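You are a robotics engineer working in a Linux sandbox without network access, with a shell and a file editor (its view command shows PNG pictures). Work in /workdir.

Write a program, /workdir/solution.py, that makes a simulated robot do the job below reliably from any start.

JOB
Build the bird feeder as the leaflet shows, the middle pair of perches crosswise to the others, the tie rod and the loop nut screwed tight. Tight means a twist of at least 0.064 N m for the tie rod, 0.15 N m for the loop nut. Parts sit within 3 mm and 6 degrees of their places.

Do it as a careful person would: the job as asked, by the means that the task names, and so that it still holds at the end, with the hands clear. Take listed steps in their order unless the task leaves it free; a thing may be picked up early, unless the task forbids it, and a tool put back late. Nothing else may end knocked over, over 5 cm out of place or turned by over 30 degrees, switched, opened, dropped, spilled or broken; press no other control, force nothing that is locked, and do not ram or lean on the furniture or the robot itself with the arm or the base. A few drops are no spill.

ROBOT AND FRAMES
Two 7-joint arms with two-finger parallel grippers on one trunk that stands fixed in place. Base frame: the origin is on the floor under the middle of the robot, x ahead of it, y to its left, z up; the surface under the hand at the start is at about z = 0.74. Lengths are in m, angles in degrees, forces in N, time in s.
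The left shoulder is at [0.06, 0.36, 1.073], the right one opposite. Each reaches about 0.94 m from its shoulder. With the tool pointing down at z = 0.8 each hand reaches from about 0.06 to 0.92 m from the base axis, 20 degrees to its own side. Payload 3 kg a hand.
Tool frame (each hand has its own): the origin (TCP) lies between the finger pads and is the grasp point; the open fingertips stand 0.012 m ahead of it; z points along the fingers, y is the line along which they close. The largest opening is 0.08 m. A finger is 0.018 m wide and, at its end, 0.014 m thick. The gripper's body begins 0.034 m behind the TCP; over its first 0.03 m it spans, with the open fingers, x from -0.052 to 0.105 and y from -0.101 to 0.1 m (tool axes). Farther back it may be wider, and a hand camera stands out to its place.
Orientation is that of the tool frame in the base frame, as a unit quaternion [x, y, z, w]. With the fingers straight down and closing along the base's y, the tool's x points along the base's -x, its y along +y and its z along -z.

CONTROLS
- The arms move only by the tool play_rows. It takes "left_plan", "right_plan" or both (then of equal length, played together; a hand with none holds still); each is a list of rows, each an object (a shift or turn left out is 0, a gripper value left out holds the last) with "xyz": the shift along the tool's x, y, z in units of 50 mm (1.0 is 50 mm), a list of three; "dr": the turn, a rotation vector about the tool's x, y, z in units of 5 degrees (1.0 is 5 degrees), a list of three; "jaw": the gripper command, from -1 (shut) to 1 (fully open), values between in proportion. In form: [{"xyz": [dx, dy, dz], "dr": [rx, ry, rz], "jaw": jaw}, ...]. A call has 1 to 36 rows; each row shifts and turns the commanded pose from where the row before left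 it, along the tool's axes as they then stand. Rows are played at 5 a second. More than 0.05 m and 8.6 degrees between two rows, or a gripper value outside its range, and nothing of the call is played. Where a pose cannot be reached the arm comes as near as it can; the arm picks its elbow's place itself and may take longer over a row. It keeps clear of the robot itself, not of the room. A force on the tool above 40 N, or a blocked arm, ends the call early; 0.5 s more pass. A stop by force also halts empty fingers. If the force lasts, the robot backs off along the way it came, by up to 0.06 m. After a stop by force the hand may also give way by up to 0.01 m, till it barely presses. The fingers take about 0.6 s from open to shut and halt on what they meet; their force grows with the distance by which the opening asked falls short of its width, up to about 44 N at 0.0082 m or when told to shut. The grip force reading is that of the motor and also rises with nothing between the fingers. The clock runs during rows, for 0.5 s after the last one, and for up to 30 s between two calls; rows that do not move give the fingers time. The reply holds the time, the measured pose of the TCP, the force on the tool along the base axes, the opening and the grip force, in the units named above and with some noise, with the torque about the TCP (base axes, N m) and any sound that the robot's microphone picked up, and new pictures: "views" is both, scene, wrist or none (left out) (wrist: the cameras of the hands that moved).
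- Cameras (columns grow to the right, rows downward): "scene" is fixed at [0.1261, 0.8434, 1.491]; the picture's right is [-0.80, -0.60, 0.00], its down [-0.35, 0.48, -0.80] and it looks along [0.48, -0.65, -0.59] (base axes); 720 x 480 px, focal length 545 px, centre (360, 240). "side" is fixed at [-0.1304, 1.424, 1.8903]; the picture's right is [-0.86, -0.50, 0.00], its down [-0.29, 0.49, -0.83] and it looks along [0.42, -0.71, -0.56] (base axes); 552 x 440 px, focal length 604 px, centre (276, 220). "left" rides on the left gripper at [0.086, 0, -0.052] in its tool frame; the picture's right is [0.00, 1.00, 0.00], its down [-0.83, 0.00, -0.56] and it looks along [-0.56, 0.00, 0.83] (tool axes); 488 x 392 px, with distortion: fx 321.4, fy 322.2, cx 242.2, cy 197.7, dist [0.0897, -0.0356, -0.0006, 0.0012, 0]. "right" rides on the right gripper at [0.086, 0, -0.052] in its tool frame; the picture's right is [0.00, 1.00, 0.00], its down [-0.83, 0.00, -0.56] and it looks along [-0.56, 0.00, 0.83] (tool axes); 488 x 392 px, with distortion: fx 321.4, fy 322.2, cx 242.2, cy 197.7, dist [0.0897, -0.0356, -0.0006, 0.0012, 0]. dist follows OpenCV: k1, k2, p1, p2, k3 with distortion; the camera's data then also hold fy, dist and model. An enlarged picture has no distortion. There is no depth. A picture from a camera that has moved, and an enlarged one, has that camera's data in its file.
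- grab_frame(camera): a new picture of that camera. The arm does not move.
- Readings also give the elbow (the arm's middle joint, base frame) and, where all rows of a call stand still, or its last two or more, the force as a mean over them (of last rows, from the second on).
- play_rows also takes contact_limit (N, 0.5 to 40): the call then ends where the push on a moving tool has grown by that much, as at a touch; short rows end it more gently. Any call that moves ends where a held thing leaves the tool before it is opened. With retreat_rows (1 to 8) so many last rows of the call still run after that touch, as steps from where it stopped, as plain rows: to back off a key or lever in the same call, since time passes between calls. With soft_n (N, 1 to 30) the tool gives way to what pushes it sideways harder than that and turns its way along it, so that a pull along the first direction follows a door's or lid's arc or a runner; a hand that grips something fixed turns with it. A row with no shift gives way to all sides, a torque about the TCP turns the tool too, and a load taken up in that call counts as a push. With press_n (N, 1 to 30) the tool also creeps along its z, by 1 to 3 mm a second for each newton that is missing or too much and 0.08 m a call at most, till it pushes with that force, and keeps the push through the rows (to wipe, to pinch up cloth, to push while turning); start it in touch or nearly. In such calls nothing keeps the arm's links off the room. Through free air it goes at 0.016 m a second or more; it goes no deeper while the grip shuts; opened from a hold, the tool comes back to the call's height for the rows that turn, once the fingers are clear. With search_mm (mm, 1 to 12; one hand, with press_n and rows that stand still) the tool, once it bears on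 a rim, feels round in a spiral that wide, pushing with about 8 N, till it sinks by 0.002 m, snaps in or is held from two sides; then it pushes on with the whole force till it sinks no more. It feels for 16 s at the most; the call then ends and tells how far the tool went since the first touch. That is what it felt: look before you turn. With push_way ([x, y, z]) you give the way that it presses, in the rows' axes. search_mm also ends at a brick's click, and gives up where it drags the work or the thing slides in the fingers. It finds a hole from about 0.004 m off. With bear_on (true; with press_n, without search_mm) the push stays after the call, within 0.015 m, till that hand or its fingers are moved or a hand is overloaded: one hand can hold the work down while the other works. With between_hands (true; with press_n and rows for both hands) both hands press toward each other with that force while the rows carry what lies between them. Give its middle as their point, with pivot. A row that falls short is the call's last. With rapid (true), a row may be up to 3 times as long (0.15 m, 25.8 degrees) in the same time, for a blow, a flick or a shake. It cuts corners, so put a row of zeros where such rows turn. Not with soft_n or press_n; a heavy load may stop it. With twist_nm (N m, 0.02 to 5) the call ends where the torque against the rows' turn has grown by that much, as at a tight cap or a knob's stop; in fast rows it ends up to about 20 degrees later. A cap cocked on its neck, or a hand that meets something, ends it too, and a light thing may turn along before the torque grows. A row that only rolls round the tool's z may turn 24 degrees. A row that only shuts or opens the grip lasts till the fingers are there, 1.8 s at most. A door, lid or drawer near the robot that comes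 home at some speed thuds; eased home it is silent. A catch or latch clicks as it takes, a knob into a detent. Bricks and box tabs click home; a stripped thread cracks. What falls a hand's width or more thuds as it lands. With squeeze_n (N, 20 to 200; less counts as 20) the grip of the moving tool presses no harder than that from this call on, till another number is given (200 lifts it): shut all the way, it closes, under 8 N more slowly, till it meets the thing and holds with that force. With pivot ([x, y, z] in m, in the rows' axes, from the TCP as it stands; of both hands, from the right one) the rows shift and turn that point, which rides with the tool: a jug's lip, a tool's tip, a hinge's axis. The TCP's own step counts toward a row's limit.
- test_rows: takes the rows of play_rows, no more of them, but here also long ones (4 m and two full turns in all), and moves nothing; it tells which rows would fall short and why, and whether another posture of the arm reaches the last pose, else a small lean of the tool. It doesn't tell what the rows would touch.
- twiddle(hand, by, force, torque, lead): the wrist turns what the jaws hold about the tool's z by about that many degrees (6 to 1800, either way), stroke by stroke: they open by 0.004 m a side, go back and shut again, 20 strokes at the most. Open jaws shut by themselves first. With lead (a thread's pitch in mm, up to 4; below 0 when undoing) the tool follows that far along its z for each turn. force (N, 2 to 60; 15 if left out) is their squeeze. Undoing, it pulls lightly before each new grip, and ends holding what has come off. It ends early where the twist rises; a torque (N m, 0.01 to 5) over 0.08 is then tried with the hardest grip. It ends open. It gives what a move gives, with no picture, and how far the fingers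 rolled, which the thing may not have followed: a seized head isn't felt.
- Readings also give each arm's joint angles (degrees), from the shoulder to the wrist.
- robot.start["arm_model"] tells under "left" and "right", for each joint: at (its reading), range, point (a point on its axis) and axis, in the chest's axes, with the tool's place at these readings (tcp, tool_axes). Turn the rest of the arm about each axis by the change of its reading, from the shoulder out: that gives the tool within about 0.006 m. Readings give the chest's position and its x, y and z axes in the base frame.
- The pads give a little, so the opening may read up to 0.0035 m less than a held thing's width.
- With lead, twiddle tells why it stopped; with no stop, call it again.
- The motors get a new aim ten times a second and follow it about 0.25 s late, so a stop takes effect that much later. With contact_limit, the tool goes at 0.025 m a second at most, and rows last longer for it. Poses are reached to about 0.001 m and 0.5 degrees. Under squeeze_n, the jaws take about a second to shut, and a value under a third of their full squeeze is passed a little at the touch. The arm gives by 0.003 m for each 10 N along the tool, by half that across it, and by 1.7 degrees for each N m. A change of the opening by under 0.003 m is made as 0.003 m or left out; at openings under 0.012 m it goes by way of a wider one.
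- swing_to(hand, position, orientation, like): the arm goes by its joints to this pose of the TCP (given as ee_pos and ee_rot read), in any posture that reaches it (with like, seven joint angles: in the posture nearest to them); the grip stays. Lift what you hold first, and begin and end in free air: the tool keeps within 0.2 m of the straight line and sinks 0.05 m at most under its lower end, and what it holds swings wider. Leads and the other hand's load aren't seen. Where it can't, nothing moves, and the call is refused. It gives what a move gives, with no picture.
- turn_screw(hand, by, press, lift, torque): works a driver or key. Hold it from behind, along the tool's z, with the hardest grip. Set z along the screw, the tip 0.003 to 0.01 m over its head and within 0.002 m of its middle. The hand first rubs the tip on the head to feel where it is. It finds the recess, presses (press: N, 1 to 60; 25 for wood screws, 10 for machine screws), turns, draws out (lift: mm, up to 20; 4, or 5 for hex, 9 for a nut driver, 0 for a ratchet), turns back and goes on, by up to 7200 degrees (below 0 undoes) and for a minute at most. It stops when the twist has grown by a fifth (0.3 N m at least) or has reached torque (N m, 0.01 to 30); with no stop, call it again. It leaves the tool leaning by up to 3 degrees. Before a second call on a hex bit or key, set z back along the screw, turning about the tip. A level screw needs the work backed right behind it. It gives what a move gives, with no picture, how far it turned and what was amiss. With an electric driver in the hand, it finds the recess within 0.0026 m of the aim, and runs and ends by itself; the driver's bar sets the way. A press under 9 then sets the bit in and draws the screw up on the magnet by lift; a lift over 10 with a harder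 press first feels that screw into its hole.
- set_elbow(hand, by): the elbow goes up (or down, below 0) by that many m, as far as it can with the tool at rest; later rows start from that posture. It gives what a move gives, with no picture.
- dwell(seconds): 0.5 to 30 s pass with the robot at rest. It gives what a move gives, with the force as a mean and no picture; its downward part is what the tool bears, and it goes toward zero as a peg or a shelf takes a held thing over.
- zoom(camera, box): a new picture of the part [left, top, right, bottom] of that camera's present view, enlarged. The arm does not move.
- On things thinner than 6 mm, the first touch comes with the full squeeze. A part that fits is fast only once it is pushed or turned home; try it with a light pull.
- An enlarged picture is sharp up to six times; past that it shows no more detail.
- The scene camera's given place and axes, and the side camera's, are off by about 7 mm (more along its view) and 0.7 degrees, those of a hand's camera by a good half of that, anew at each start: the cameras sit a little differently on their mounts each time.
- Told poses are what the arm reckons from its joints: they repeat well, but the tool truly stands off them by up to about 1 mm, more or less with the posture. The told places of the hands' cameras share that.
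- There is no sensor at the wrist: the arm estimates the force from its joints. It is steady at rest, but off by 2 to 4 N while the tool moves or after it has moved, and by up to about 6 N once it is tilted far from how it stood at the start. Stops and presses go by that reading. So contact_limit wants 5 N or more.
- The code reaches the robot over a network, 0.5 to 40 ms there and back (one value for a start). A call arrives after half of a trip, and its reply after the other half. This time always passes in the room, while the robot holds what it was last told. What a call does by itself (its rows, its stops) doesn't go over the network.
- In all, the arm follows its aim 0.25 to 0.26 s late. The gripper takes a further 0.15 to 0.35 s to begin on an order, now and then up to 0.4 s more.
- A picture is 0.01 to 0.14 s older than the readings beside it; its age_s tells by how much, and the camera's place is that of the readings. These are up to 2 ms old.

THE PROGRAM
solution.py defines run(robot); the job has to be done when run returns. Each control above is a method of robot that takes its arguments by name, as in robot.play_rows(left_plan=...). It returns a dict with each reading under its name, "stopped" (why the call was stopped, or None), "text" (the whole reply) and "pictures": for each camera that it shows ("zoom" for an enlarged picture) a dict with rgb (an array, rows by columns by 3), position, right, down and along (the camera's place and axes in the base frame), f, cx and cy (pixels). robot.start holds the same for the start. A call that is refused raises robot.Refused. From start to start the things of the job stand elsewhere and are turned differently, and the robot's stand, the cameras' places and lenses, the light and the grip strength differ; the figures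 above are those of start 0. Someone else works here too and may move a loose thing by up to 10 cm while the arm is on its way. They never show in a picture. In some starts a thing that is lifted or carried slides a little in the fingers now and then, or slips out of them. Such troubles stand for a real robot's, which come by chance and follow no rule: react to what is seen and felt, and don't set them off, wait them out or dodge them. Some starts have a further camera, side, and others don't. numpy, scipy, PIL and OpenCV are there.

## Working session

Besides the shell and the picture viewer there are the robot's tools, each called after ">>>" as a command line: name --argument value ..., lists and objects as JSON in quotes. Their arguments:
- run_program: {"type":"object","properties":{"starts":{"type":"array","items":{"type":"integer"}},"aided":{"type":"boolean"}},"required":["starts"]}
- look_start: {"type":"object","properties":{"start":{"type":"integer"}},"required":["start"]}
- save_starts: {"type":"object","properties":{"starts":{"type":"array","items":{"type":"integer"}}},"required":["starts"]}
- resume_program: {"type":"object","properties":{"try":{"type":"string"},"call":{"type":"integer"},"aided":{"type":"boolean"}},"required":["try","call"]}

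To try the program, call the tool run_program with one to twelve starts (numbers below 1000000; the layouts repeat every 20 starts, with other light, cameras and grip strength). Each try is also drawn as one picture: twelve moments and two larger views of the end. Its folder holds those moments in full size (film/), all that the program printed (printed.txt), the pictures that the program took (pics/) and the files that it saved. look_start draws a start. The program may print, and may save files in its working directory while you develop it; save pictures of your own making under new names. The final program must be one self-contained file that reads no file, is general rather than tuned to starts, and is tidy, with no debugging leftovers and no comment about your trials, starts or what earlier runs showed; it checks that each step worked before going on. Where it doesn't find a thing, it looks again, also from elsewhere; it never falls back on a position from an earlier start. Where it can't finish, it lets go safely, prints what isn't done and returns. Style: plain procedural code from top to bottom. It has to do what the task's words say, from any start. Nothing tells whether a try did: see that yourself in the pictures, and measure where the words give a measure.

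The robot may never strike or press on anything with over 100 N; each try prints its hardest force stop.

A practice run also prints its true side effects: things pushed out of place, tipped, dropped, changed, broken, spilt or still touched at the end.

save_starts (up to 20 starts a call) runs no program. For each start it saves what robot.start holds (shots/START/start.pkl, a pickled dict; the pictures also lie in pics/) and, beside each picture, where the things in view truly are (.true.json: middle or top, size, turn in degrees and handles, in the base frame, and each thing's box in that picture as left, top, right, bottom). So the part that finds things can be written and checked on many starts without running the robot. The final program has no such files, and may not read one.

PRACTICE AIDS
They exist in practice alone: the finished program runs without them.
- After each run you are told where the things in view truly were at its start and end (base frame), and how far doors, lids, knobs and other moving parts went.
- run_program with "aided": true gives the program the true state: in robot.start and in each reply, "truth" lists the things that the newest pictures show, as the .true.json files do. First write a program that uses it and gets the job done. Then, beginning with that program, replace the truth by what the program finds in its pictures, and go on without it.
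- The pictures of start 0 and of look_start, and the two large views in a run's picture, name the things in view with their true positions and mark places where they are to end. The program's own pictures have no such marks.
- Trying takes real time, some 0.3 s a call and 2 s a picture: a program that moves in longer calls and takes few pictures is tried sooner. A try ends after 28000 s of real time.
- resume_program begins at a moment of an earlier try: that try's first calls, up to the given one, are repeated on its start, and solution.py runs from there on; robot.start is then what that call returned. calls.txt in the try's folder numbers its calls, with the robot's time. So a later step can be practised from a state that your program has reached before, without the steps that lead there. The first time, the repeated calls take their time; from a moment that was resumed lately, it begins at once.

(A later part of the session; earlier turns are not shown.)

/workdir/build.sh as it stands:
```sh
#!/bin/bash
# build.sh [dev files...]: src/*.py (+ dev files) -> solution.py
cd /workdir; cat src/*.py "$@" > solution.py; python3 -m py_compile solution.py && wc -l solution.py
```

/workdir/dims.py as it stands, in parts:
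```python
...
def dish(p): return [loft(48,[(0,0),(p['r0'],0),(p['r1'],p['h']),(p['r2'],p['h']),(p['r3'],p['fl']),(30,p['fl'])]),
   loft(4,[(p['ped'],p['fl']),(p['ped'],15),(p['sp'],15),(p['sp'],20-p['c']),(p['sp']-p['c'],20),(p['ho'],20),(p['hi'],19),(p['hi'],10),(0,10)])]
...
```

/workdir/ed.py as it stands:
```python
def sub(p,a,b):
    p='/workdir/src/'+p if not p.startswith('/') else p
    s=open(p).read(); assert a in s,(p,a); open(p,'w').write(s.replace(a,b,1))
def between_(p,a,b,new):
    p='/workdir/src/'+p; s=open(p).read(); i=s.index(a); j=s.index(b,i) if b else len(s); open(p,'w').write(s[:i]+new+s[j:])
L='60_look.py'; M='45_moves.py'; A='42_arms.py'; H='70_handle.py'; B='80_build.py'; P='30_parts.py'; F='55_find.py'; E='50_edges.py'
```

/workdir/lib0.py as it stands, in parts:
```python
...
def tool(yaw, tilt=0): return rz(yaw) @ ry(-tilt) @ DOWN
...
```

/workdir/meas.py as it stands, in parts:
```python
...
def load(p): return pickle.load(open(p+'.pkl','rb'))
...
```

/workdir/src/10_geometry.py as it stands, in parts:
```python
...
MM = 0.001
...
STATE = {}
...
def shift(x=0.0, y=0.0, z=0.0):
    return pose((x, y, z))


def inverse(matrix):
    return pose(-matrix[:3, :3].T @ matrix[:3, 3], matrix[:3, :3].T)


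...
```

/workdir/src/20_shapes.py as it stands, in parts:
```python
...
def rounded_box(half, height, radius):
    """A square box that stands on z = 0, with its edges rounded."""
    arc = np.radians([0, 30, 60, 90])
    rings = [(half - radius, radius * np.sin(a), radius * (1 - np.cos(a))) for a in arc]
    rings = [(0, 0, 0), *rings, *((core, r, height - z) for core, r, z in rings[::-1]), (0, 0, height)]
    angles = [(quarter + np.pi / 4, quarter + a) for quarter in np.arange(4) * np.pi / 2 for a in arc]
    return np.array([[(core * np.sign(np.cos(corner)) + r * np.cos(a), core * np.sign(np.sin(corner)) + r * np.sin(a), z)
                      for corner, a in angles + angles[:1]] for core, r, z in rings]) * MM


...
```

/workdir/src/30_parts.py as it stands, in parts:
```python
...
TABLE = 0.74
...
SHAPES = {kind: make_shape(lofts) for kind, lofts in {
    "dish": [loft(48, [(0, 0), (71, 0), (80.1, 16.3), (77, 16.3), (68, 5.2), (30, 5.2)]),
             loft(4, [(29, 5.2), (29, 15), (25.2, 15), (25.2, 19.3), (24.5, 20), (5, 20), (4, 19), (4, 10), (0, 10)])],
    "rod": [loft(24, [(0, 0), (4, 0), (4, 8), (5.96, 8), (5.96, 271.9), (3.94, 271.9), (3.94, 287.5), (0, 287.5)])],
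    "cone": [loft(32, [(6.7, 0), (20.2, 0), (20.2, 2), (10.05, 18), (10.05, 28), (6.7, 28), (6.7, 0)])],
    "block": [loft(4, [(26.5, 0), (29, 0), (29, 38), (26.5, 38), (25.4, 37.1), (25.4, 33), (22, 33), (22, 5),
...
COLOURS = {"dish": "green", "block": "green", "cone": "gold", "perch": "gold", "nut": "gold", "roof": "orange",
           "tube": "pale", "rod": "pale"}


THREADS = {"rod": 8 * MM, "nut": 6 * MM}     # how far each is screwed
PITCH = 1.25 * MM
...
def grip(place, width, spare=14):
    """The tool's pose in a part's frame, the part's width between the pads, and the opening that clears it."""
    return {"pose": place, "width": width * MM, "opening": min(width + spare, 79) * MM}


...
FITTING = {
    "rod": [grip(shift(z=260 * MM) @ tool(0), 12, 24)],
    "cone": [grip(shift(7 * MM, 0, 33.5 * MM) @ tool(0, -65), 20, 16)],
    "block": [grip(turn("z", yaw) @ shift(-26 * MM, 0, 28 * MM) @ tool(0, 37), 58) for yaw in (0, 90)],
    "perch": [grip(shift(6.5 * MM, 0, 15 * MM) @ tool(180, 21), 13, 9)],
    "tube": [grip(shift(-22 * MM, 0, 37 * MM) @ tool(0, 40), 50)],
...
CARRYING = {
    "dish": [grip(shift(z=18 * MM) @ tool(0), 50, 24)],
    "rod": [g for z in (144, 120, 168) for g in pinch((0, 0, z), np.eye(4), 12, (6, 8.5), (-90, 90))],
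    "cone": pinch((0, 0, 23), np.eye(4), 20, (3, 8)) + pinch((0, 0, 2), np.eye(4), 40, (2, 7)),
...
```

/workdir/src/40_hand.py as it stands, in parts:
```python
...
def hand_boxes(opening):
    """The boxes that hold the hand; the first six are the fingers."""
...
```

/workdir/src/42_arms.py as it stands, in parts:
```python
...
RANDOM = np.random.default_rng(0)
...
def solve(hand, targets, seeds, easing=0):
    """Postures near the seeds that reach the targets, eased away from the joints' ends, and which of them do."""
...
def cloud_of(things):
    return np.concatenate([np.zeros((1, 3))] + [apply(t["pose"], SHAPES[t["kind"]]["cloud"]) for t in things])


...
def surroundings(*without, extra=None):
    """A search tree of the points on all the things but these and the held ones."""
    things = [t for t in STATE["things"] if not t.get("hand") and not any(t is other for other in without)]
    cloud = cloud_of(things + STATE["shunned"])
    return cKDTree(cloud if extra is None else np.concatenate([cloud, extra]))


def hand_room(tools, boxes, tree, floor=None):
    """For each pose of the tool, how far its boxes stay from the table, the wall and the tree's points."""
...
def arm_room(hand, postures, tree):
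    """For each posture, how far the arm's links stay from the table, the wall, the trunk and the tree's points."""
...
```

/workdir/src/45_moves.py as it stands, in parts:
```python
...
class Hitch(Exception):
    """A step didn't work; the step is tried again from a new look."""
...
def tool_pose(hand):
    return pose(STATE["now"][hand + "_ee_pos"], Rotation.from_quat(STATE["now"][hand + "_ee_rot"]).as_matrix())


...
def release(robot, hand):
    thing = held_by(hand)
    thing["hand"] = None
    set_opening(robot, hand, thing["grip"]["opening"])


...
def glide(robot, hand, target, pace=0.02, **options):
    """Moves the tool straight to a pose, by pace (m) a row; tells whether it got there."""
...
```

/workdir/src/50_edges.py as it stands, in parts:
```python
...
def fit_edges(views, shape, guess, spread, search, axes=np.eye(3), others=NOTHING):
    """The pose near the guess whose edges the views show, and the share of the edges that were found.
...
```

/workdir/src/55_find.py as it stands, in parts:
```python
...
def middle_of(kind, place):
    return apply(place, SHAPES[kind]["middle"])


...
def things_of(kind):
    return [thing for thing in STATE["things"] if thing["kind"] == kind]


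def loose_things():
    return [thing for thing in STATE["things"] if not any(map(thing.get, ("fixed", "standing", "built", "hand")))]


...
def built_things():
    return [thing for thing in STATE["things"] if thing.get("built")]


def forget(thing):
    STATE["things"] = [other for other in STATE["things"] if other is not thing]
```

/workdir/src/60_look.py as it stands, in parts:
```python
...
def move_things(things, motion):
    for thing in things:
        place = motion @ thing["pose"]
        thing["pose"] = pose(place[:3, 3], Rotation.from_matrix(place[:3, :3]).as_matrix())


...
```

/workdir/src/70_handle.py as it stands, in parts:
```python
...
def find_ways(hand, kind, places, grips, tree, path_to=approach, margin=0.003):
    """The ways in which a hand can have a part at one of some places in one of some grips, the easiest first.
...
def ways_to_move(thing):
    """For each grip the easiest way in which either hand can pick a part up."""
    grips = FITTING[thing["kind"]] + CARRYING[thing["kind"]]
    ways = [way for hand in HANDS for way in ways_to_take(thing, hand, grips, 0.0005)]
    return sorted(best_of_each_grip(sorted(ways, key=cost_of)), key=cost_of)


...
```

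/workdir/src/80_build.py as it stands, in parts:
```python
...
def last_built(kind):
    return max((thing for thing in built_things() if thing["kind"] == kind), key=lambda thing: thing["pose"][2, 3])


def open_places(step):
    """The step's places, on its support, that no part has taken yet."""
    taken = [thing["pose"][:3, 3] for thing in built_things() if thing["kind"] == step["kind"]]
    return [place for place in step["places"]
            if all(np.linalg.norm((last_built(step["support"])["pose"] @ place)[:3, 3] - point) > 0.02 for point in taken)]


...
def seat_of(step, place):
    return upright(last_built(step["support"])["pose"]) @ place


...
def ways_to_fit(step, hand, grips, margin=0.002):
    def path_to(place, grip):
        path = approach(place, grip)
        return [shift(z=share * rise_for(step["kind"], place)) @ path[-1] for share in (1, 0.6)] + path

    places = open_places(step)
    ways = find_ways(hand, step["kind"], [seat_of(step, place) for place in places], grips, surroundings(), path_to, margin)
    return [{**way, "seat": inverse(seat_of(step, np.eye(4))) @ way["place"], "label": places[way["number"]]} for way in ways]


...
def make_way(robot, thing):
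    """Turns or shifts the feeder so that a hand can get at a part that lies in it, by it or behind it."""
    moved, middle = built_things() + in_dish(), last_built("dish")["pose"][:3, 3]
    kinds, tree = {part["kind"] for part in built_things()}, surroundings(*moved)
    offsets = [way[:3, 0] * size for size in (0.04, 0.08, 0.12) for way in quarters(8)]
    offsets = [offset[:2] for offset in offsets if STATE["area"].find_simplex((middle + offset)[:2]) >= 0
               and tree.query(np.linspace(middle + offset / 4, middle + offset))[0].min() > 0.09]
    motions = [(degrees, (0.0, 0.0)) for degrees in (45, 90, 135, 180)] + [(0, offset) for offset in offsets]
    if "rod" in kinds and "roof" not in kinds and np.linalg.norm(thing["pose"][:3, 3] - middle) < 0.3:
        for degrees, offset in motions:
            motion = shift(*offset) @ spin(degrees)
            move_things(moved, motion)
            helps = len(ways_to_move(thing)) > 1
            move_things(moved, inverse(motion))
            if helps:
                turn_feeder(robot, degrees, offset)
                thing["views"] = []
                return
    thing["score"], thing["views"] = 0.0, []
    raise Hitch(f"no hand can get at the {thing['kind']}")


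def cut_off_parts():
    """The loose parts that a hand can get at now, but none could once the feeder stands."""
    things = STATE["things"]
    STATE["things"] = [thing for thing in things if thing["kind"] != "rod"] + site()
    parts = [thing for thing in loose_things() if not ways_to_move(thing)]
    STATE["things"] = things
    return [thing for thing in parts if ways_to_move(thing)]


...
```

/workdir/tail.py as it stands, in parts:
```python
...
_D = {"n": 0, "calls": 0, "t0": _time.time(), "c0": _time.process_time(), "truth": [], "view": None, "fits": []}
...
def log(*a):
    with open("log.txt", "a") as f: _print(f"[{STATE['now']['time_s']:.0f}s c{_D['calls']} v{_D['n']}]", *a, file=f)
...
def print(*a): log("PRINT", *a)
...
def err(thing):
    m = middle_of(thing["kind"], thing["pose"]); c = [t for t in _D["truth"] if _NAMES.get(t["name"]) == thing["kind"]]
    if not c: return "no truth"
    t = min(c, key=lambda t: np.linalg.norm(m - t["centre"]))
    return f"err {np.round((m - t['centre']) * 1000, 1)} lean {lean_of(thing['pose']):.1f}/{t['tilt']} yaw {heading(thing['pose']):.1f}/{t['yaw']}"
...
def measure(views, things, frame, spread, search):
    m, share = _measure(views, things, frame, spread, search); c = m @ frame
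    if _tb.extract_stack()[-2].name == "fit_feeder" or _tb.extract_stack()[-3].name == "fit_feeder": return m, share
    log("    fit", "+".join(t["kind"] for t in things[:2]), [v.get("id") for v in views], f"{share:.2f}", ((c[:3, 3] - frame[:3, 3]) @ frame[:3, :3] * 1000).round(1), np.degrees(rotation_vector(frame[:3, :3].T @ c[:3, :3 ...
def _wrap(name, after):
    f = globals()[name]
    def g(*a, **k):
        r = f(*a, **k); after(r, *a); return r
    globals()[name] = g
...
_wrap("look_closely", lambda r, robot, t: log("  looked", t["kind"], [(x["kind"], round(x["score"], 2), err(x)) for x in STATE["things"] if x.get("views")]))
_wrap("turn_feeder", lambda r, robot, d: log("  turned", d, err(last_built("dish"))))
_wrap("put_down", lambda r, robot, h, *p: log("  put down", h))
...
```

```bash
cd /workdir && cat > e52.py <<'EOF'
from ed import *
sub(B,"for size in (0.04, 0.08, 0.12) for way","for size in (0.04, 0.08, 0.12, 0.16) for way")
sub(B,'''            helps = len(ways_to_move(thing)) > 1
            move_things(moved, inverse(motion))
            if helps:''','''            ways = ways_to_move(thing)
            move_things(moved, inverse(motion))
            if ways:''')
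EOF
python3 e52.py; cat d_drop.py; cat d_scatter.py; for r in runs/030_* runs/028_*; do echo $r $(grep -c . $r/calls.txt) $(tail -1 $r/log.txt); grep PRINT $r/log.txt | cut -c1-150; done
```

```text
def _run(robot):
    begin(robot); survey(robot); checkpoint("s0")
    hand = fetch(robot, LEAFLET[0])
    a, b = tool_pose(hand), last_built("dish")["pose"]
    share = (0.25, 0.55, 0.85)[int(abs(b[0, 3]) * 1e4) % 3]
    if b[0, 3] > 0.615: glide(robot, hand, shift(z=-0.05) @ a, 0.008)
    else: glide(robot, hand, shift(*(share * (b[:2, 3] - a[:2, 3])), 0.01) @ a)
    log("drop at", share, tool_pose(hand)[:3, 3])
    thing = held_by(hand); forget(thing); play(robot, hand, [{"jaw": 0.0}, {"xyz": [0, 0.3, -0.6]}, {"xyz": [0, 0.3, -0.6]}] + [{}] * 10)
    STATE["way out", hand] = []; STATE["astray"] = True
    steps(robot, 0, 1, hitch=True)
    let_go(robot)
_wrap("tell_ends_apart", lambda r, robot, h, rod: log("  ends", rod["pose"][:3, 2], err(rod)))

def _get(robot, kind, things=None):
    for attempt in range(6):
        try:
            if attempt:
                for hand in HANDS: back_out(robot, hand)
                for t in STATE["things"]: t["views"] = []
                for hand in filter(held_by, HANDS): put_down(robot, hand)
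                if STATE["astray"]: search(robot); STATE["astray"] = False
            return fetch(robot, {"kind": kind})
        except Hitch as h: print("get", kind, h)
    return None
def _truth(kind): return [(np.round(t["centre"], 3).tolist(), t["tilt"], t["yaw"]) for t in _D["truth"] if _NAMES.get(t["name"]) == kind]
def _run(robot):
    global fitting_options, find
    begin(robot); survey(robot); checkpoint("s0")
    rng = np.random.default_rng(int(abs(last_built("dish")["pose"][0, 3]) * 1e6)); _find = find
    for kind in ("tube", "block", "cone", "perch", "roof", "nut"):
        log("SCATTER", kind); find = _find; STATE["troubles"] = []
        fitting_options = lambda step, hand: [{"grip": g, "cost": 0, "angle": 0} for g in FITTING[kind] + CARRYING[kind][::2]]
        hand = _get(robot, kind)
        if not hand: continue
        thing = held_by(hand); ways = []
        for _ in range(25):
            R = pose(rotation=Rotation.random(random_state=rng).as_matrix())
            if R[2, 2] < 0.2: ways = ways or find_ways(hand, kind, free_places(thing, tool_pose(hand)[:3, 3], shift(z=0.05) @ rests(kind, R)[0])[:24], [present_grip(thing)], surroundings())
        if ways:
            try: way = travel_to_first(robot, ways); glide(robot, hand, way["place"] @ way["grip"]["pose"], 0.012)
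            except Hitch as h: print("scatter", h)
        spot = thing["pose"][:3, 3]; release(robot, hand); play(robot, hand, [{"jaw": 1.0}] + [{}] * 5); forget(thing); STATE["way out", hand] = [shift(z=0.08) @ tool_pose(hand)]; way_out(robot, hand)
        known = [middle_of(kind, t["pose"]) for t in things_of(kind)]
        search(robot); checkpoint("d" + kind); log("  dropped", kind, spot, [t for t in _truth(kind) if all(np.linalg.norm(k - t[0]) > 0.02 for k in known)])
        def find(robot, kind):
            for offset in ((-0.08, 0.1), None):
                new = [t for t in things_of(kind) if all(np.linalg.norm(k - middle_of(kind, t["pose"])) > 0.02 for k in known)]
                if new: return new
                if offset: search(robot, offset)
            raise Hitch("not found")
        fitting_options = lambda step, hand: [{"grip": g, "cost": 0, "angle": 0} for g in FITTING[kind]]
        hand = _get(robot, kind)
        if hand:
            look_at_hold(robot, held_by(hand))
            try: put_down(robot, hand)
            except Hitch as h: print("put", h)
            photograph(robot, hand); log("RESULT", kind, "got", _truth(kind))
        else: log("RESULT", kind, "FAILED", _truth(kind))
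    let_go(robot)
_wrap("find_bore", lambda r, robot, t: log("  bore", round(np.degrees(np.arctan2(t["pose"][1, 2], t["pose"][0, 2]))), err(t)))
runs/030_start40 864 [1391s c864 v183] checkpoint end cpu 233 real 2010
[439s c252 v49] PRINT Fitting the perch: the perch doesn't go into its seat.
[651s c390 v85] PRINT Fitting the block: the block isn't where it was seen.
[1388s c863 v183] PRINT The feeder is built.
runs/030_start42 737 [1295s c737 v184] checkpoint end cpu 300 real 1632
[885s c549 v119] PRINT Fitting the perch: the perch doesn't go into its seat.
[924s c573 v126] PRINT Fitting the perch: the perch doesn't go into its seat.
[958s c588 v130] PRINT Fitting the perch: the perch can't be fitted as it was held.
[1046s c646 v144] PRINT Fitting the perch: no hand can get at the perch.
[1078s c660 v150] PRINT Fitting the perch: the perch isn't where it was seen.
[1128s c679 v157] PRINT Fitting the perch: no hand can get at the perch.
[1147s c686 v160] PRINT Fitting the perch: no hand can get at the perch.
[1164s c692 v163] PRINT Fitting the perch: no hand can get at the perch.
[1182s c699 v166] PRINT Fitting the perch: no hand can get at the perch.
[1199s c705 v169] PRINT Fitting the perch: no hand can get at the perch.
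[1216s c711 v172] PRINT Fitting the perch: no hand can get at the perch.
[1234s c717 v175] PRINT Fitting the perch: no hand can get at the perch.
[1252s c723 v178] PRINT Fitting the perch: no hand can get at the perch.
[1270s c729 v181] PRINT Fitting the perch: no hand can get at the perch.
[1288s c735 v184] PRINT Fitting the perch: no hand can get at the perch.
[1288s c735 v184] PRINT Stopped, as the perch can't be fitted. Not fitted: perch, tube, roof, nut.
runs/030_start44 858 [1341s c860 v173] checkpoint end cpu 211 real 2046
[1338s c859 v173] PRINT The feeder is built.
runs/030_start46 847 [1400s c848 v174] checkpoint end cpu 224 real 1991
[19s c18 v8] PRINT A view is left out: no arm can be brought there
[19s c18 v8] PRINT A view is left out: no arm can be brought there
[724s c429 v89] PRINT Watching from elsewhere: the left arm finds no clear way
[984s c612 v132] PRINT Fitting the tube: the tube isn't where it was seen.
[1043s c644 v141] PRINT Fitting the tube: the tie rod isn't where it was seen.
[1396s c847 v174] PRINT The feeder is built.
runs/030_start49 872 [1415s c872 v176] checkpoint end cpu 230 real 2158
[491s c288 v62] PRINT Fitting the tube: the hand can't get to the tube.
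[1412s c871 v176] PRINT The feeder is built.
runs/030_start50 874 [1361s c874 v175] checkpoint end cpu 193 real 1998
[582s c352 v74] PRINT Fitting the block: the tie rod isn't where it was seen.
[1358s c873 v175] PRINT The feeder is built.
runs/030_start51 864 [1391s c887 v167] checkpoint end cpu 195 real 2027
[517s c308 v59] PRINT Trying another posture: the right arm finds no clear way
[528s c319 v59] PRINT Trying another posture: the right arm finds no clear way
[657s c409 v77] PRINT Watching from elsewhere: the left arm finds no clear way
[660s c415 v77] PRINT Watching from elsewhere: the left arm finds no clear way
[1387s c885 v167] PRINT The feeder is built.
runs/030_start54 877 [1395s c878 v180] checkpoint end cpu 213 real 2087
[257s c140 v29] PRINT Fitting the cone: the cone has slipped out of the fingers.
[1392s c877 v180] PRINT The feeder is built.
runs/028_start34 609 [1145s c624 v140] checkpoint end cpu 284 real 1319
[303s c172 v34] PRINT Fitting the block: the block isn't where it was seen.
[640s c387 v84] PRINT Watching from elsewhere: the left arm finds no clear way
[645s c394 v84] PRINT Watching from elsewhere: the left arm finds no clear way
[650s c401 v84] PRINT Watching from elsewhere: the left arm finds no clear way
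[816s c512 v107] PRINT Fitting the block: the left arm finds no clear way.
[844s c522 v110] PRINT Fitting the block: the left arm finds no clear way.
[873s c532 v113] PRINT Fitting the block: the left arm finds no clear way.
[901s c542 v116] PRINT Fitting the block: the left arm finds no clear way.
[932s c552 v119] PRINT Fitting the block: the left arm finds no clear way.
[960s c562 v122] PRINT Fitting the block: the left arm finds no clear way.
[988s c572 v125] PRINT Fitting the block: the left arm finds no clear way.
[1018s c582 v128] PRINT Fitting the block: the left arm finds no clear way.
[1049s c592 v131] PRINT Fitting the block: the left arm finds no clear way.
[1078s c602 v134] PRINT Fitting the block: the left arm finds no clear way.
[1107s c612 v137] PRINT Fitting the block: the left arm finds no clear way.
[1137s c622 v140] PRINT Fitting the block: the left arm finds no clear way.
[1137s c622 v140] PRINT Stopped, as the block can't be fitted. Not fitted: block, perch, perch, tube, roof, nut.
runs/028_start35 986 [1588s c986 v208] checkpoint end cpu 242 real 2181
[278s c154 v31] PRINT Fitting the cone: the cone has moved in the fingers, and leaves the arm no room.
[306s c170 v35] PRINT Fitting the cone: the cone can't be fitted as it was held.
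[475s c278 v57] PRINT Fitting the perch: the perch doesn't go into its seat.
[518s c307 v66] PRINT Fitting the perch: the perch doesn't go into its seat.
[552s c323 v70] PRINT Fitting the perch: the perch can't be fitted as it was held.
[618s c358 v77] PRINT Watching from elsewhere: the left arm finds no clear way
[1063s c665 v149] PRINT Fitting the block: the tie rod isn't where it was seen.
[1584s c985 v208] PRINT The feeder is built.
runs/028_start36 183 [387s c183 v43] checkpoint end cpu 124 real 571
[295s c156 v31] PRINT Fitting the cone: the cone has met something on its way down.
[306s c160 v32] PRINT Fitting the cone: the feeder isn't where it was seen.
[313s c162 v33] PRINT Fitting the cone: the feeder isn't where it was seen.
[320s c164 v34] PRINT Fitting the cone: the feeder isn't where it was seen.
[327s c166 v35] PRINT Fitting the cone: the feeder isn't where it was seen.
[333s c168 v36] PRINT Fitting the cone: the feeder isn't where it was seen.
[340s c170 v37] PRINT Fitting the cone: the feeder isn't where it was seen.
[346s c172 v38] PRINT Fitting the cone: the feeder isn't where it was seen.
[353s c174 v39] PRINT Fitting the cone: the feeder isn't where it was seen.
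[360s c176 v40] PRINT Fitting the cone: the feeder isn't where it was seen.
[366s c178 v41] PRINT Fitting the cone: the feeder isn't where it was seen.
[373s c180 v42] PRINT Fitting the cone: the feeder isn't where it was seen.
[373s c180 v42] PRINT Stopped, as the cone can't be fitted. Not fitted: cone, block, perch, perch, tube, block, perch, perch, tube, block, perch, perc
[373s c181 v43] PRINT Going by the last look: the cone doesn't sit in the fingers as it should
[387s c183 v43] PRINT The left hand stays where it is: the cone has slipped out of the fingers.
runs/028_start37 919 [1478s c921 v193] checkpoint end cpu 248 real 2090
[471s c277 v54] PRINT Fitting the perch: the perch can't be fitted as it was held.
[512s c308 v62] PRINT Fitting the perch: the perch doesn't go into its seat.
[664s c399 v85] PRINT Fitting the block: the fingers have missed the block.
[1476s c920 v193] PRINT The feeder is built.
runs/028_start38 1066 [1769s c1070 v250] checkpoint end cpu 339 real 2473
[324s c182 v36] PRINT Fitting the block: the block has slipped out of the fingers.
[544s c323 v75] PRINT Fitting the tube: the tube has slipped out of the fingers.
[699s c421 v102] PRINT Fitting the perch: the perch has slipped out of the fingers.
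[1206s c765 v186] PRINT Fitting the tube: the tube has met something on its way down.
[1238s c780 v191] PRINT Fitting the tube: the tube has met something on its way down.
[1269s c795 v196] PRINT Fitting the tube: the tube has met something on its way down.
[1299s c810 v201] PRINT Fitting the tube: the tube has met something on its way down.
[1332s c825 v206] PRINT Fitting the tube: the tube has met something on its way down.
[1363s c840 v211] PRINT Fitting the tube: the tube has met something on its way down.
[1398s c855 v215] PRINT Fitting the tube: the tube can't be fitted as it was held.
[1766s c1069 v250] PRINT The feeder is built.
runs/028_start39 921 [1470s c936 v185] checkpoint end cpu 220 real 2049
[662s c409 v83] PRINT Watching from elsewhere: the left arm finds no clear way
[665s c416 v83] PRINT Watching from elsewhere: the left arm finds no clear way
[1029s c673 v141] PRINT Fitting the perch: the perch can't be fitted as it was held.
[1467s c935 v185] PRINT The feeder is built.
```

```bash
cd /workdir && awk 'length>120 {print FILENAME":"FNR": "$0}' src/*.py; cat src/50_edges.py; python3 -m pyflakes --version; python3 -m pycodestyle --version
```

```text
src/20_shapes.py:24:     return np.array([[(core * np.sign(np.cos(corner)) + r * np.cos(a), core * np.sign(np.sin(corner)) + r * np.sin(a), z)
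src/42_arms.py:61:         step = pull + (free @ np.linalg.solve(motion.transpose(0, 2, 1) @ free + 1e-4 * np.eye(6), wanted[..., None]))[..., 0]
src/42_arms.py:119:     room = np.minimum.reduce([nearest, trunk, middles[..., 2] - min(STATE["floor"], 0.95), STATE["wall"] - middles[..., 0]]) - radii
src/42_arms.py:165:     if any(name == hand and min(np.abs(np.r_[first - a, last - b]).max(), np.abs(np.r_[first - b, last - a]).max()) < 0.5
src/42_arms.py:176:     for measure, wanted in ((lambda: arm_room(hand, postures, tree), 0.01), (lambda: hand_room(tools, boxes, tree), 0.02)):
src/42_arms.py:192:         picks = [(k % 3, RANDOM.uniform((-0.2, -0.2, 0), (0.2, 0.2, 0.4)) * RANDOM.uniform(0.3, 1)) for k in range(count)]
src/45_moves.py:53:     if not gone and np.linalg.norm(cloud_of(part for part in things_of("rod") if part.get("built")) - tip, axis=1).min() > 0.025:
src/50_edges.py:124:     scale = np.sqrt(strength / (1 + (offsets / (0.4 * reach)) ** 2) * 40 / max(len(points), 150)) / max(0.3 * reach, 0.5)
src/55_find.py:216:     yaws, spots = range(-32, 33, 4), [(x, y, TABLE) for x in np.arange(0.5, 1.0, 0.012) for y in np.arange(-0.7, 0.7, 0.02)]
src/60_look.py:160:     prior = np.diag(1 / np.r_[0.003, 0.003, 0.007, np.radians([0.3] * 3), 0.02, 0.02, 0.0005, np.radians([0.05, 0.05, 5])])
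src/60_look.py:165:             place, share = fit_edges([view], SHAPES["dish"], dish["pose"], (size, size, 1.3 * size, 1, 1, 3), 1.7 * size)
src/60_look.py:305:     STATE["area"] = Delaunay([thing["pose"][:2, 3] for thing in likeliest if thing["score"] > 0.5 or thing.get("built")])
src/60_look.py:315:         STATE["lens", hand] = picture["f"], np.array([picture["cx"], picture["cy"]]), np.array(picture["rgb"].shape[1::-1])
src/70_handle.py:144:     if distance > 0.02 or angle > 12 or hand_room(np.array(path), hand_boxes(grip["opening"]), surroundings()).min() < 0.0003:
src/70_handle.py:287:     motion, share = measure(views[1:], [thing], shift(*middle_of(thing["kind"], thing["pose"])), (2, 2, 2, 1.5, 1.5, 1.5), 6)
src/80_build.py:31:             if all(np.linalg.norm((last_built(step["support"])["pose"] @ place)[:3, 3] - point) > 0.02 for point in taken)]
src/80_build.py:53:     ways = find_ways(hand, step["kind"], [seat_of(step, place) for place in places], grips, surroundings(), path_to, margin)
src/80_build.py:54:     return [{**way, "seat": inverse(seat_of(step, np.eye(4))) @ way["place"], "label": places[way["number"]]} for way in ways]
src/80_build.py:282:     glide(robot, hand, shift(*min(choices, key=lambda choice: choice[0], default=(0, (0, 0, 0)))[1]) @ tool_pose(hand), 0.012)
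# ---------------------------------------------------------------- fitting shapes to the edges in a picture

NOTHING = np.zeros((0, 3, 3))


def project(view, points):
    """Pixels and depths of points of the base frame."""
    local = (np.asarray(points) - view["pose"][:3, 3]) @ view["pose"][:3, :3]
    depth = np.maximum(local[..., 2], 0.005)
    return view["f"] * local[..., :2] / depth[..., None] + view["centre"], depth


def point_at(view, pixel, height):
    """Where the ray through a pixel meets a level plane."""
    ray = view["pose"][:3, :3] @ np.append((np.asarray(pixel) - view["centre"]) / view["f"], 1.0)
    return view["pose"][:3, 3] + ray * (height - view["pose"][2, 3]) / min(ray[2], -0.05)


def inside(view, pixels, margin=0):
    return np.all((pixels >= margin) & (pixels <= view["size"] - 1 - margin), axis=-1)


def hidden(view, points, triangles):
    """Which points lie behind one of the triangles."""
    pixels, depth = project(view, points)
    corner, corner_depth = project(view, triangles)
    side, other = corner[:, 1] - corner[:, 0], corner[:, 2] - corner[:, 0]
    area = side[:, 0] * other[:, 1] - side[:, 1] * other[:, 0]
    keep = ((area < -1e-6) & np.all(corner.max(1) >= pixels.min(0), 1) & np.all(corner.min(1) <= pixels.max(0), 1)
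            & (corner_depth.min(1) > 0.005))
    corner, near, side, other, area = corner[keep], 1 / corner_depth[keep], side[keep], other[keep], area[keep]
    x, y = pixels[:, :1] - corner[:, 0, 0], pixels[:, 1:] - corner[:, 0, 1]
    u, v = (x * other[:, 1] - y * other[:, 0]) / area, (y * side[:, 0] - x * side[:, 1]) / area
    nearness = near[:, 0] + u * (near[:, 1] - near[:, 0]) + v * (near[:, 2] - near[:, 0])
    return np.any((u >= 0) & (v >= 0) & (u + v <= 1) & (nearness * (depth[:, None] - 0.0008) > 1), axis=1)


def edge_samples(view, shape, place, others=NOTHING, count=350):
    """Points along the edges of a shape that the view shows, and the edges' directions, in the shape's frame."""
    eye = apply(inverse(place), view["pose"][:3, 3])
    facing = np.sum(shape["normals"] * unit(eye - shape["ends"].mean(1))[:, None], 2)
    outline = facing[:, 0] * facing[:, 1] < 0
    ends = shape["ends"][outline | (shape["crease"] & (facing.min(1) > 0.1))]
    if not len(ends):
        return np.zeros((2, 0, 3))
    seen = project(view, apply(place, ends))[0]
    length = np.minimum(np.linalg.norm(seen[:, 1] - seen[:, 0], axis=1), 600) + 1e-9
    total = np.cumsum(length)
    along = np.arange(0.5, min(2 * count, total[-1])) / min(2 * count, total[-1]) * total[-1]
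    index = np.minimum(np.searchsorted(total, along), len(ends) - 1)
    direction = ends[index, 1] - ends[index, 0]
    points, direction = ends[index, 1] - direction * ((total[index] - along) / length[index])[:, None], unit(direction)
    keep = inside(view, project(view, apply(place, points))[0], 3)
    if keep.any():
        triangles = np.concatenate([apply(place, shape["triangles"]), view["screens"], others])
        keep[keep] = ~hidden(view, apply(place, points[keep]), triangles)
    return points[keep], direction[keep]


def edge_normals(view, place, points, directions):
    pixels = project(view, apply(place, points))[0]
    along = unit(project(view, apply(place, points + directions * 1e-4))[0] - pixels)
    return pixels, along[:, ::-1] * [1, -1]


def edge_strength(view, pixels, normals):
    """How clearly (0 to 1) the picture has an edge with these normals at these pixels."""
    if "slopes" not in view:
        image = cv2.GaussianBlur(np.sqrt(view["rgb"].astype(np.float32) + 10) * 22, (0, 0), 1.0)
        slopes = [cv2.Sobel(image, cv2.CV_32F, *order, ksize=3) / 8 for order in ((1, 0), (0, 1))]
        view["slopes"] = slopes
        view["grain"] = max(0.25, float(np.median(np.linalg.norm(slopes[0], axis=2))))
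    x, y = pixels[..., 0].astype(np.float32), pixels[..., 1].astype(np.float32)
    dx, dy = (cv2.remap(slope, x, y, cv2.INTER_LINEAR) for slope in view["slopes"])
    nx, ny = normals[:, 0, None, None], normals[:, 1, None, None]
    across = np.linalg.norm(dx * nx + dy * ny, axis=-1) - 0.7 * np.linalg.norm(dx * ny - dy * nx, axis=-1)
    across = np.maximum(across - view["grain"], 0)
    return across / (across + 3 * view["grain"] + 1.5)


def match_edges(view, pixels, normals, reach):
    """For each point the offset along its normal to the likeliest edge within reach, and that edge's strength."""
    steps = np.arange(-int(2 * reach) - 4, int(2 * reach) + 5) * 0.5
    strength = edge_strength(view, pixels[:, None] + normals[:, None] * steps[:, None], normals)
    before, here, after = strength[:, :-2], strength[:, 1:-1], strength[:, 2:]
    merit = here * ((here > before) & (here >= after)) * np.exp(-(steps[1:-1] / reach) ** 2)
    best = (np.arange(len(pixels)), merit.argmax(1))
    fine = 0.25 * (after[best] - before[best]) / np.maximum(2 * here[best] - before[best] - after[best], 1e-6)
    return steps[1:-1][best[1]] + np.clip(fine, -0.25, 0.25), here[best] * (merit[best] > 0)


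def edge_slopes(view, place, points, normals):
    """How far (pixels) each edge moves with a shift and a turn (base axes, about the place's origin)."""
    world = apply(place, points)
    local = (world - view["pose"][:3, 3]) @ view["pose"][:3, :3]
    slope = np.column_stack([normals, -np.sum(normals * local[:, :2], 1) / local[:, 2]]) * view["f"] / local[:, 2:]
    slope = slope @ view["pose"][:3, :3].T
    return np.hstack([slope, np.cross(world - place[:3, 3], slope)])


def rough_offsets(view, pixels, normals, slopes, reach):
    """Offsets that lay the points best on edges: a slide within reach, and the two likeliest changes of outline."""
    pitch = max(1.5, reach / 11)
    steps = np.arange(-round(reach / pitch), round(reach / pitch) + 1) * pitch
    slides = np.stack(np.meshgrid(steps, steps), -1).reshape(-1, 2)
    slopes = slopes - normals @ np.linalg.lstsq(normals, slopes, rcond=None)[0]
    modes, sizes = np.linalg.svd(slopes, full_matrices=False)[:2]
    counts = np.minimum((sizes[:2] / np.sqrt(len(pixels)) * 0.8).astype(int), (5, 3))
    every, best = slice(None, None, 1 + len(pixels) // 130), (-1.0, None)
    for steps in np.ndindex(*(2 * counts + 1)):
        amounts = (steps - counts) * 1.7 / (counts + 0.5)
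        offsets = modes[:, :2] @ (sizes[:2] * amounts)
        score = edge_strength(view, (pixels + normals * offsets[:, None])[every, None] + slides, normals[every]).mean(0)
        score *= 1 - 0.15 * np.sum(slides ** 2, 1) / reach ** 2 - 0.03 * amounts @ amounts
        if score.max() > best[0]:
            best = (score.max(), offsets + normals @ slides[score.argmax()])
    return best[1]


def edge_equations(view, place, points, directions, reach):
    """Weighted equations for the shift and turn that lay each point on the likeliest edge within reach."""
    pixels, normals = edge_normals(view, place, points, directions)
    offsets, strength = match_edges(view, pixels, normals, reach)
    scale = np.sqrt(strength / (1 + (offsets / (0.4 * reach)) ** 2) * 40 / max(len(points), 150)) / max(0.3 * reach, 0.5)
    return edge_slopes(view, place, points, normals) * scale[:, None], offsets * scale


def rough_equations(view, place, points, directions, basis, search):
    pixels, normals = edge_normals(view, place, points, directions)
    slopes = edge_slopes(view, place, points, normals)
    reach = max(search * view["f"] / project(view, apply(place, points))[1].mean(), 2.0)
    scale = 5 / np.sqrt(max(len(points), 150))
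    return slopes * scale, rough_offsets(view, pixels, normals, slopes @ basis, reach) * scale


def fit_edges(views, shape, guess, spread, search, axes=np.eye(3), others=NOTHING):
    """The pose near the guess whose edges the views show, and the share of the edges that were found.

    spread: how far the guess may be off along (m) and about (degrees) the base's axes, or the given ones.
    search: how far (m) from the guess the edges are looked for. others: triangles that may hide edges.
    """
    basis = np.kron(np.eye(2), axes) * np.r_[spread[:3], np.radians(spread[3:])]
    amounts, place, found = np.zeros(6), guess, 0.0
    for stage in (None, 5.0, 3.5, 2.5, 1.8):
        samples = [(view, *edge_samples(view, shape, place, others)) for view in views]
        samples = [sample for sample in samples if len(sample[1]) >= 12]
        if not samples:
            return guess, 0.0
        for _ in range(3 if stage else 1):
            equations = [edge_equations(view, place, *edges, stage) if stage
                         else rough_equations(view, place, *edges, basis, search) for view, *edges in samples]
            matrix, offsets = np.vstack([e[0] for e in equations]) @ basis, np.concatenate([e[1] for e in equations])
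            amounts = amounts + np.linalg.solve(matrix.T @ matrix + np.eye(6), matrix.T @ offsets - amounts)
            change = basis @ amounts
            place = pose(guess[:3, 3] + change[:3], twist(change)[:3, :3] @ guess[:3, :3])
    matches = [match_edges(view, *edge_normals(view, place, points, directions), 1.5)
               for view, points, directions in samples]
    found = np.mean(np.concatenate([(np.abs(offset) < 1.2) & (strength > 0.2) for offset, strength in matches]))
    return place, float(found)
python3.13: No module named pyflakes
python3.13: No module named pycodestyle
```

```bash
cd /workdir && cat > e53.py <<'EOF'
from ed import *
S='20_shapes.py'
sub(S,'''    angles = [(quarter + np.pi / 4, quarter + a) for quarter in np.arange(4) * np.pi / 2 for a in arc]
    return np.array([[(core * np.sign(np.cos(corner)) + r * np.cos(a), core * np.sign(np.sin(corner)) + r * np.sin(a), z)
                      for corner, a in angles + angles[:1]] for core, r, z in rings]) * MM''',
'''    angles = [(x, y, k * np.pi / 2 + a) for k, (x, y) in enumerate(((1, 1), (-1, 1), (-1, -1), (1, -1))) for a in arc]
    return np.array([[(core * x + r * np.cos(a), core * y + r * np.sin(a), z) for x, y, a in angles + angles[:1]]
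                     for core, r, z in rings]) * MM''')
sub(A,'''        step = pull + (free @ np.linalg.solve(motion.transpose(0, 2, 1) @ free + 1e-4 * np.eye(6), wanted[..., None]))[..., 0]''',
'''        damped = motion.transpose(0, 2, 1) @ free + 1e-4 * np.eye(6)
        step = pull + (free @ np.linalg.solve(damped, wanted[..., None]))[..., 0]''')
sub(A,'''    room = np.minimum.reduce([nearest, trunk, middles[..., 2] - min(STATE["floor"], 0.95), STATE["wall"] - middles[..., 0]]) - radii''',
'''    table, wall = middles[..., 2] - min(STATE["floor"], 0.95), STATE["wall"] - middles[..., 0]
    room = np.minimum.reduce([nearest, trunk, table, wall]) - radii''')
sub(A,'''    if any(name == hand and min(np.abs(np.r_[first - a, last - b]).max(), np.abs(np.r_[first - b, last - a]).max()) < 0.5
           for name, a, b in STATE["refused"]):''','''    if any(name == hand and np.abs(np.r_[first - a, last - b]).max() < 0.5
           for name, *ends in STATE["refused"] for a, b in (ends, ends[::-1])):''')
sub(A,'''    for measure, wanted in ((lambda: arm_room(hand, postures, tree), 0.01), (lambda: hand_room(tools, boxes, tree), 0.02)):
        room = measure()
        least = np.minimum(room[0] + 0.15 * gone, room[-1] + 0.15 * (gone[-1] - gone)) - 0.001
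        if np.any(room < np.minimum(least, wanted)):
            return False
    return True''','''
    def is_enough(room, wanted):
        least = np.minimum(room[0] + 0.15 * gone, room[-1] + 0.15 * (gone[-1] - gone)) - 0.001
        return bool(np.all(room >= np.minimum(least, wanted)))

    return is_enough(arm_room(hand, postures, tree), 0.01) and is_enough(hand_room(tools, boxes, tree), 0.02)''')
sub(A,'''        picks = [(k % 3, RANDOM.uniform((-0.2, -0.2, 0), (0.2, 0.2, 0.4)) * RANDOM.uniform(0.3, 1)) for k in range(count)]''',
'''        picks = [(k % 3, RANDOM.uniform((-0.2, -0.2, 0), (0.2, 0.2, 0.4)) * RANDOM.uniform(0.3, 1))
                 for k in range(count)]''')
sub(M,'''    if not gone and np.linalg.norm(cloud_of(part for part in things_of("rod") if part.get("built")) - tip, axis=1).min() > 0.025:''',
'''    rod = cloud_of(part for part in things_of("rod") if part.get("built"))
    if not gone and np.linalg.norm(rod - tip, axis=1).min() > 0.025:''')
sub(E,'''    scale = np.sqrt(strength / (1 + (offsets / (0.4 * reach)) ** 2) * 40 / max(len(points), 150)) / max(0.3 * reach, 0.5)''',
'''    trust = strength / (1 + (offsets / (0.4 * reach)) ** 2)
    scale = np.sqrt(trust * 40 / max(len(points), 150)) / max(0.3 * reach, 0.5)''')
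sub(F,'''    yaws, spots = range(-32, 33, 4), [(x, y, TABLE) for x in''','''    yaws = range(-32, 33, 4)
    spots = [(x, y, TABLE) for x in''')
sub(L,'''    prior = np.diag(1 / np.r_[0.003, 0.003, 0.007, np.radians([0.3] * 3), 0.02, 0.02, 0.0005, np.radians([0.05, 0.05, 5])])''',
'''    prior = np.diag(1 / np.r_[0.003, 0.003, 0.007, np.radians([0.3, 0.3, 0.3]),
                              0.02, 0.02, 0.0005, np.radians([0.05, 0.05, 5])])''')
sub(L,'''            place, share = fit_edges([view], SHAPES["dish"], dish["pose"], (size, size, 1.3 * size, 1, 1, 3), 1.7 * size)''',
'''            spread = (size, size, 1.3 * size, 1, 1, 3)
            place, share = fit_edges([view], SHAPES["dish"], dish["pose"], spread, 1.7 * size)''')
sub(L,'''    STATE["area"] = Delaunay([thing["pose"][:2, 3] for thing in likeliest if thing["score"] > 0.5 or thing.get("built")])''',
'''    STATE["area"] = Delaunay([thing["pose"][:2, 3] for thing in likeliest
                              if thing["score"] > 0.5 or thing.get("built")])''')
sub(L,'''        STATE["lens", hand] = picture["f"], np.array([picture["cx"], picture["cy"]]), np.array(picture["rgb"].shape[1::-1])''',
'''        centre, size = np.array([picture["cx"], picture["cy"]]), np.array(picture["rgb"].shape[1::-1])
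        STATE["lens", hand] = picture["f"], centre, size''')
sub(H,'''    if distance > 0.02 or angle > 12 or hand_room(np.array(path), hand_boxes(grip["opening"]), surroundings()).min() < 0.0003:''',
'''    room = hand_room(np.array(path), hand_boxes(grip["opening"]), surroundings()).min()
    if distance > 0.02 or angle > 12 or room < 0.0003:''')
sub(H,'''    motion, share = measure(views[1:], [thing], shift(*middle_of(thing["kind"], thing["pose"])), (2, 2, 2, 1.5, 1.5, 1.5), 6)''',
'''    middle = shift(*middle_of(thing["kind"], thing["pose"]))
    motion, share = measure(views[1:], [thing], middle, (2, 2, 2, 1.5, 1.5, 1.5), 6)''')
sub(B,'''    return [place for place in step["places"]
            if all(np.linalg.norm((last_built(step["support"])["pose"] @ place)[:3, 3] - point) > 0.02 for point in taken)]''',
'''    support = last_built(step["support"])["pose"]
    return [place for place in step["places"]
            if all(np.linalg.norm((support @ place)[:3, 3] - point) > 0.02 for point in taken)]''')
sub(B,'''    places = open_places(step)
    ways = find_ways(hand, step["kind"], [seat_of(step, place) for place in places], grips, surroundings(), path_to, margin)
    return [{**way, "seat": inverse(seat_of(step, np.eye(4))) @ way["place"], "label": places[way["number"]]} for way in ways]''',
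'''    seats = [seat_of(step, place) for place in open_places(step)]
    ways = find_ways(hand, step["kind"], seats, grips, surroundings(), path_to, margin)
    return [{**way, "seat": inverse(seat_of(step, np.eye(4))) @ way["place"]} for way in ways]''')
sub(B,'''    glide(robot, hand, shift(*min(choices, key=lambda choice: choice[0], default=(0, (0, 0, 0)))[1]) @ tool_pose(hand), 0.012)''',
'''    _, offset = min(choices, key=lambda choice: choice[0], default=(0, (0, 0, 0)))
    glide(robot, hand, shift(*offset) @ tool_pose(hand), 0.012)''')
sub(P,'''    "dish": [grip(shift(z=18 * MM) @ tool(0), 50, 24)],
''','')
sub(P,'''           "tube": "pale", "rod": "pale"}


THREADS''','''           "tube": "pale", "rod": "pale"}
THREADS''')
sub(B,'''    parts = [thing for thing in loose_things() if not ways_to_move(thing)]''','''    parts = [thing for thing in loose_things() if thing["kind"] in FITTING and not ways_to_move(thing)]''')
sub(E,"amounts, place, found = np.zeros(6), guess, 0.0","amounts, place = np.zeros(6), guess")
EOF
python3 e53.py; grep -n '"label"' src/*.py; awk 'length>120 {print FILENAME":"FNR": "$0}' src/*.py
python3 - <<'EOF'
import glob,numpy as np
a={};b={}
for f in sorted(glob.glob('/workdir/src/*.py')): exec(open(f).read(),a)
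for f in sorted(glob.glob('/tmp/src_030/*.py')): exec(open(f).read(),b)
print([np.allclose(a['SHAPES'][k]['corners'],b['SHAPES'][k]['corners']) for k in b['SHAPES']])
import ast,re
src=''.join(open(f).read() for f in sorted(glob.glob('/workdir/src/*.py')))
t=ast.parse(src)
for n in t.body:
    names=[n.name] if isinstance(n,(ast.FunctionDef,ast.ClassDef)) else [x.id for x in getattr(n,'targets',[]) if isinstance(x,ast.Name)]
    for name in names:
        if len(re.findall(r'\b'+name+r'\b',src))<2: print('unused',name)
EOF
cat > d_way.py <<'EOF'

import os as _os
_set_down = set_down
def set_down(robot, thing, step, way, watcher):
    n = len(built_things()) - 1
    if thing["kind"] == "perch" and n in (4, 8) and n not in _D.setdefault("dropped", []) and _D["mode"] == "drop":
        _D["dropped"].append(n); hand = thing["hand"]; place = seat_of(step, way["seat"])
        glide(robot, hand, shift(z=0.035) @ place @ shift(0.006, 0.025) @ inverse(thing["hold"]), 0.008)
        release(robot, hand); forget(thing); STATE["astray"] = True
        raise Hitch("TEST DROP")
    _set_down(robot, thing, step, way, watcher)
_survey = survey
def survey(robot):
    _survey(robot); log("cwd", _os.getcwd()); x = last_built("dish")["pose"][0, 3]
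    _D["mode"] = "drop" if x < 0.65 else "plain"
    if x > 0.65 and robot.start["left_ee_pos"][0] * 1e4 % 2 < 0.9: STATE["clearings"] = 6; log("NO CLEARING")
_wrap("make_way", lambda r, robot, t: log("  made way", err(t)))
_wrap("cut_off_parts", lambda r: log("  cut off", [(t["kind"], t["pose"][:3, 3]) for t in r]))
EOF
sed -i 's/_wrap("turn_feeder", lambda r, robot, d: log("  turned", d,/_wrap("turn_feeder", lambda r, robot, *d: log("  turned", d,/' tail.py
./build.sh tail.py d_way.py
```

```text
[True, True, True, True, True, True, True, True, True, True]
unused run
2580 solution.py
```

>>> save_starts --starts '[62,82,102]'

```text
shots/62: start.pkl, pics/000_scene.true.json, pics/000_right.true.json, pics/000_left.true.json, pics/000_side.true.json
shots/82: start.pkl, pics/000_scene.true.json, pics/000_right.true.json, pics/000_left.true.json, pics/000_side.true.json
shots/102: start.pkl, pics/000_scene.true.json, pics/000_right.true.json, pics/000_left.true.json, pics/000_side.true.json
```

```bash
cd /workdir && python3 -c "
import pickle
for n in (62,82,102):
    s=pickle.load(open(f'shots/{n}/start.pkl','rb')); print(n,s['left_ee_pos'],s['pictures']['left']['f'])"
```

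```text
62 [0.5788, 0.2548, 1.1118] 321.4
82 [0.4938, 0.1504, 1.0599] 321.4
102 [0.6121, 0.2332, 1.0519] 321.4
```

```bash
cd /workdir && sed -i 's/robot.start\["left_ee_pos"\]\[0\] \* 1e4 % 2 < 0.9/robot.start["left_ee_pos"][0] < 0.53/' d_way.py && ./build.sh tail.py d_way.py
```

```text
2580 solution.py
```

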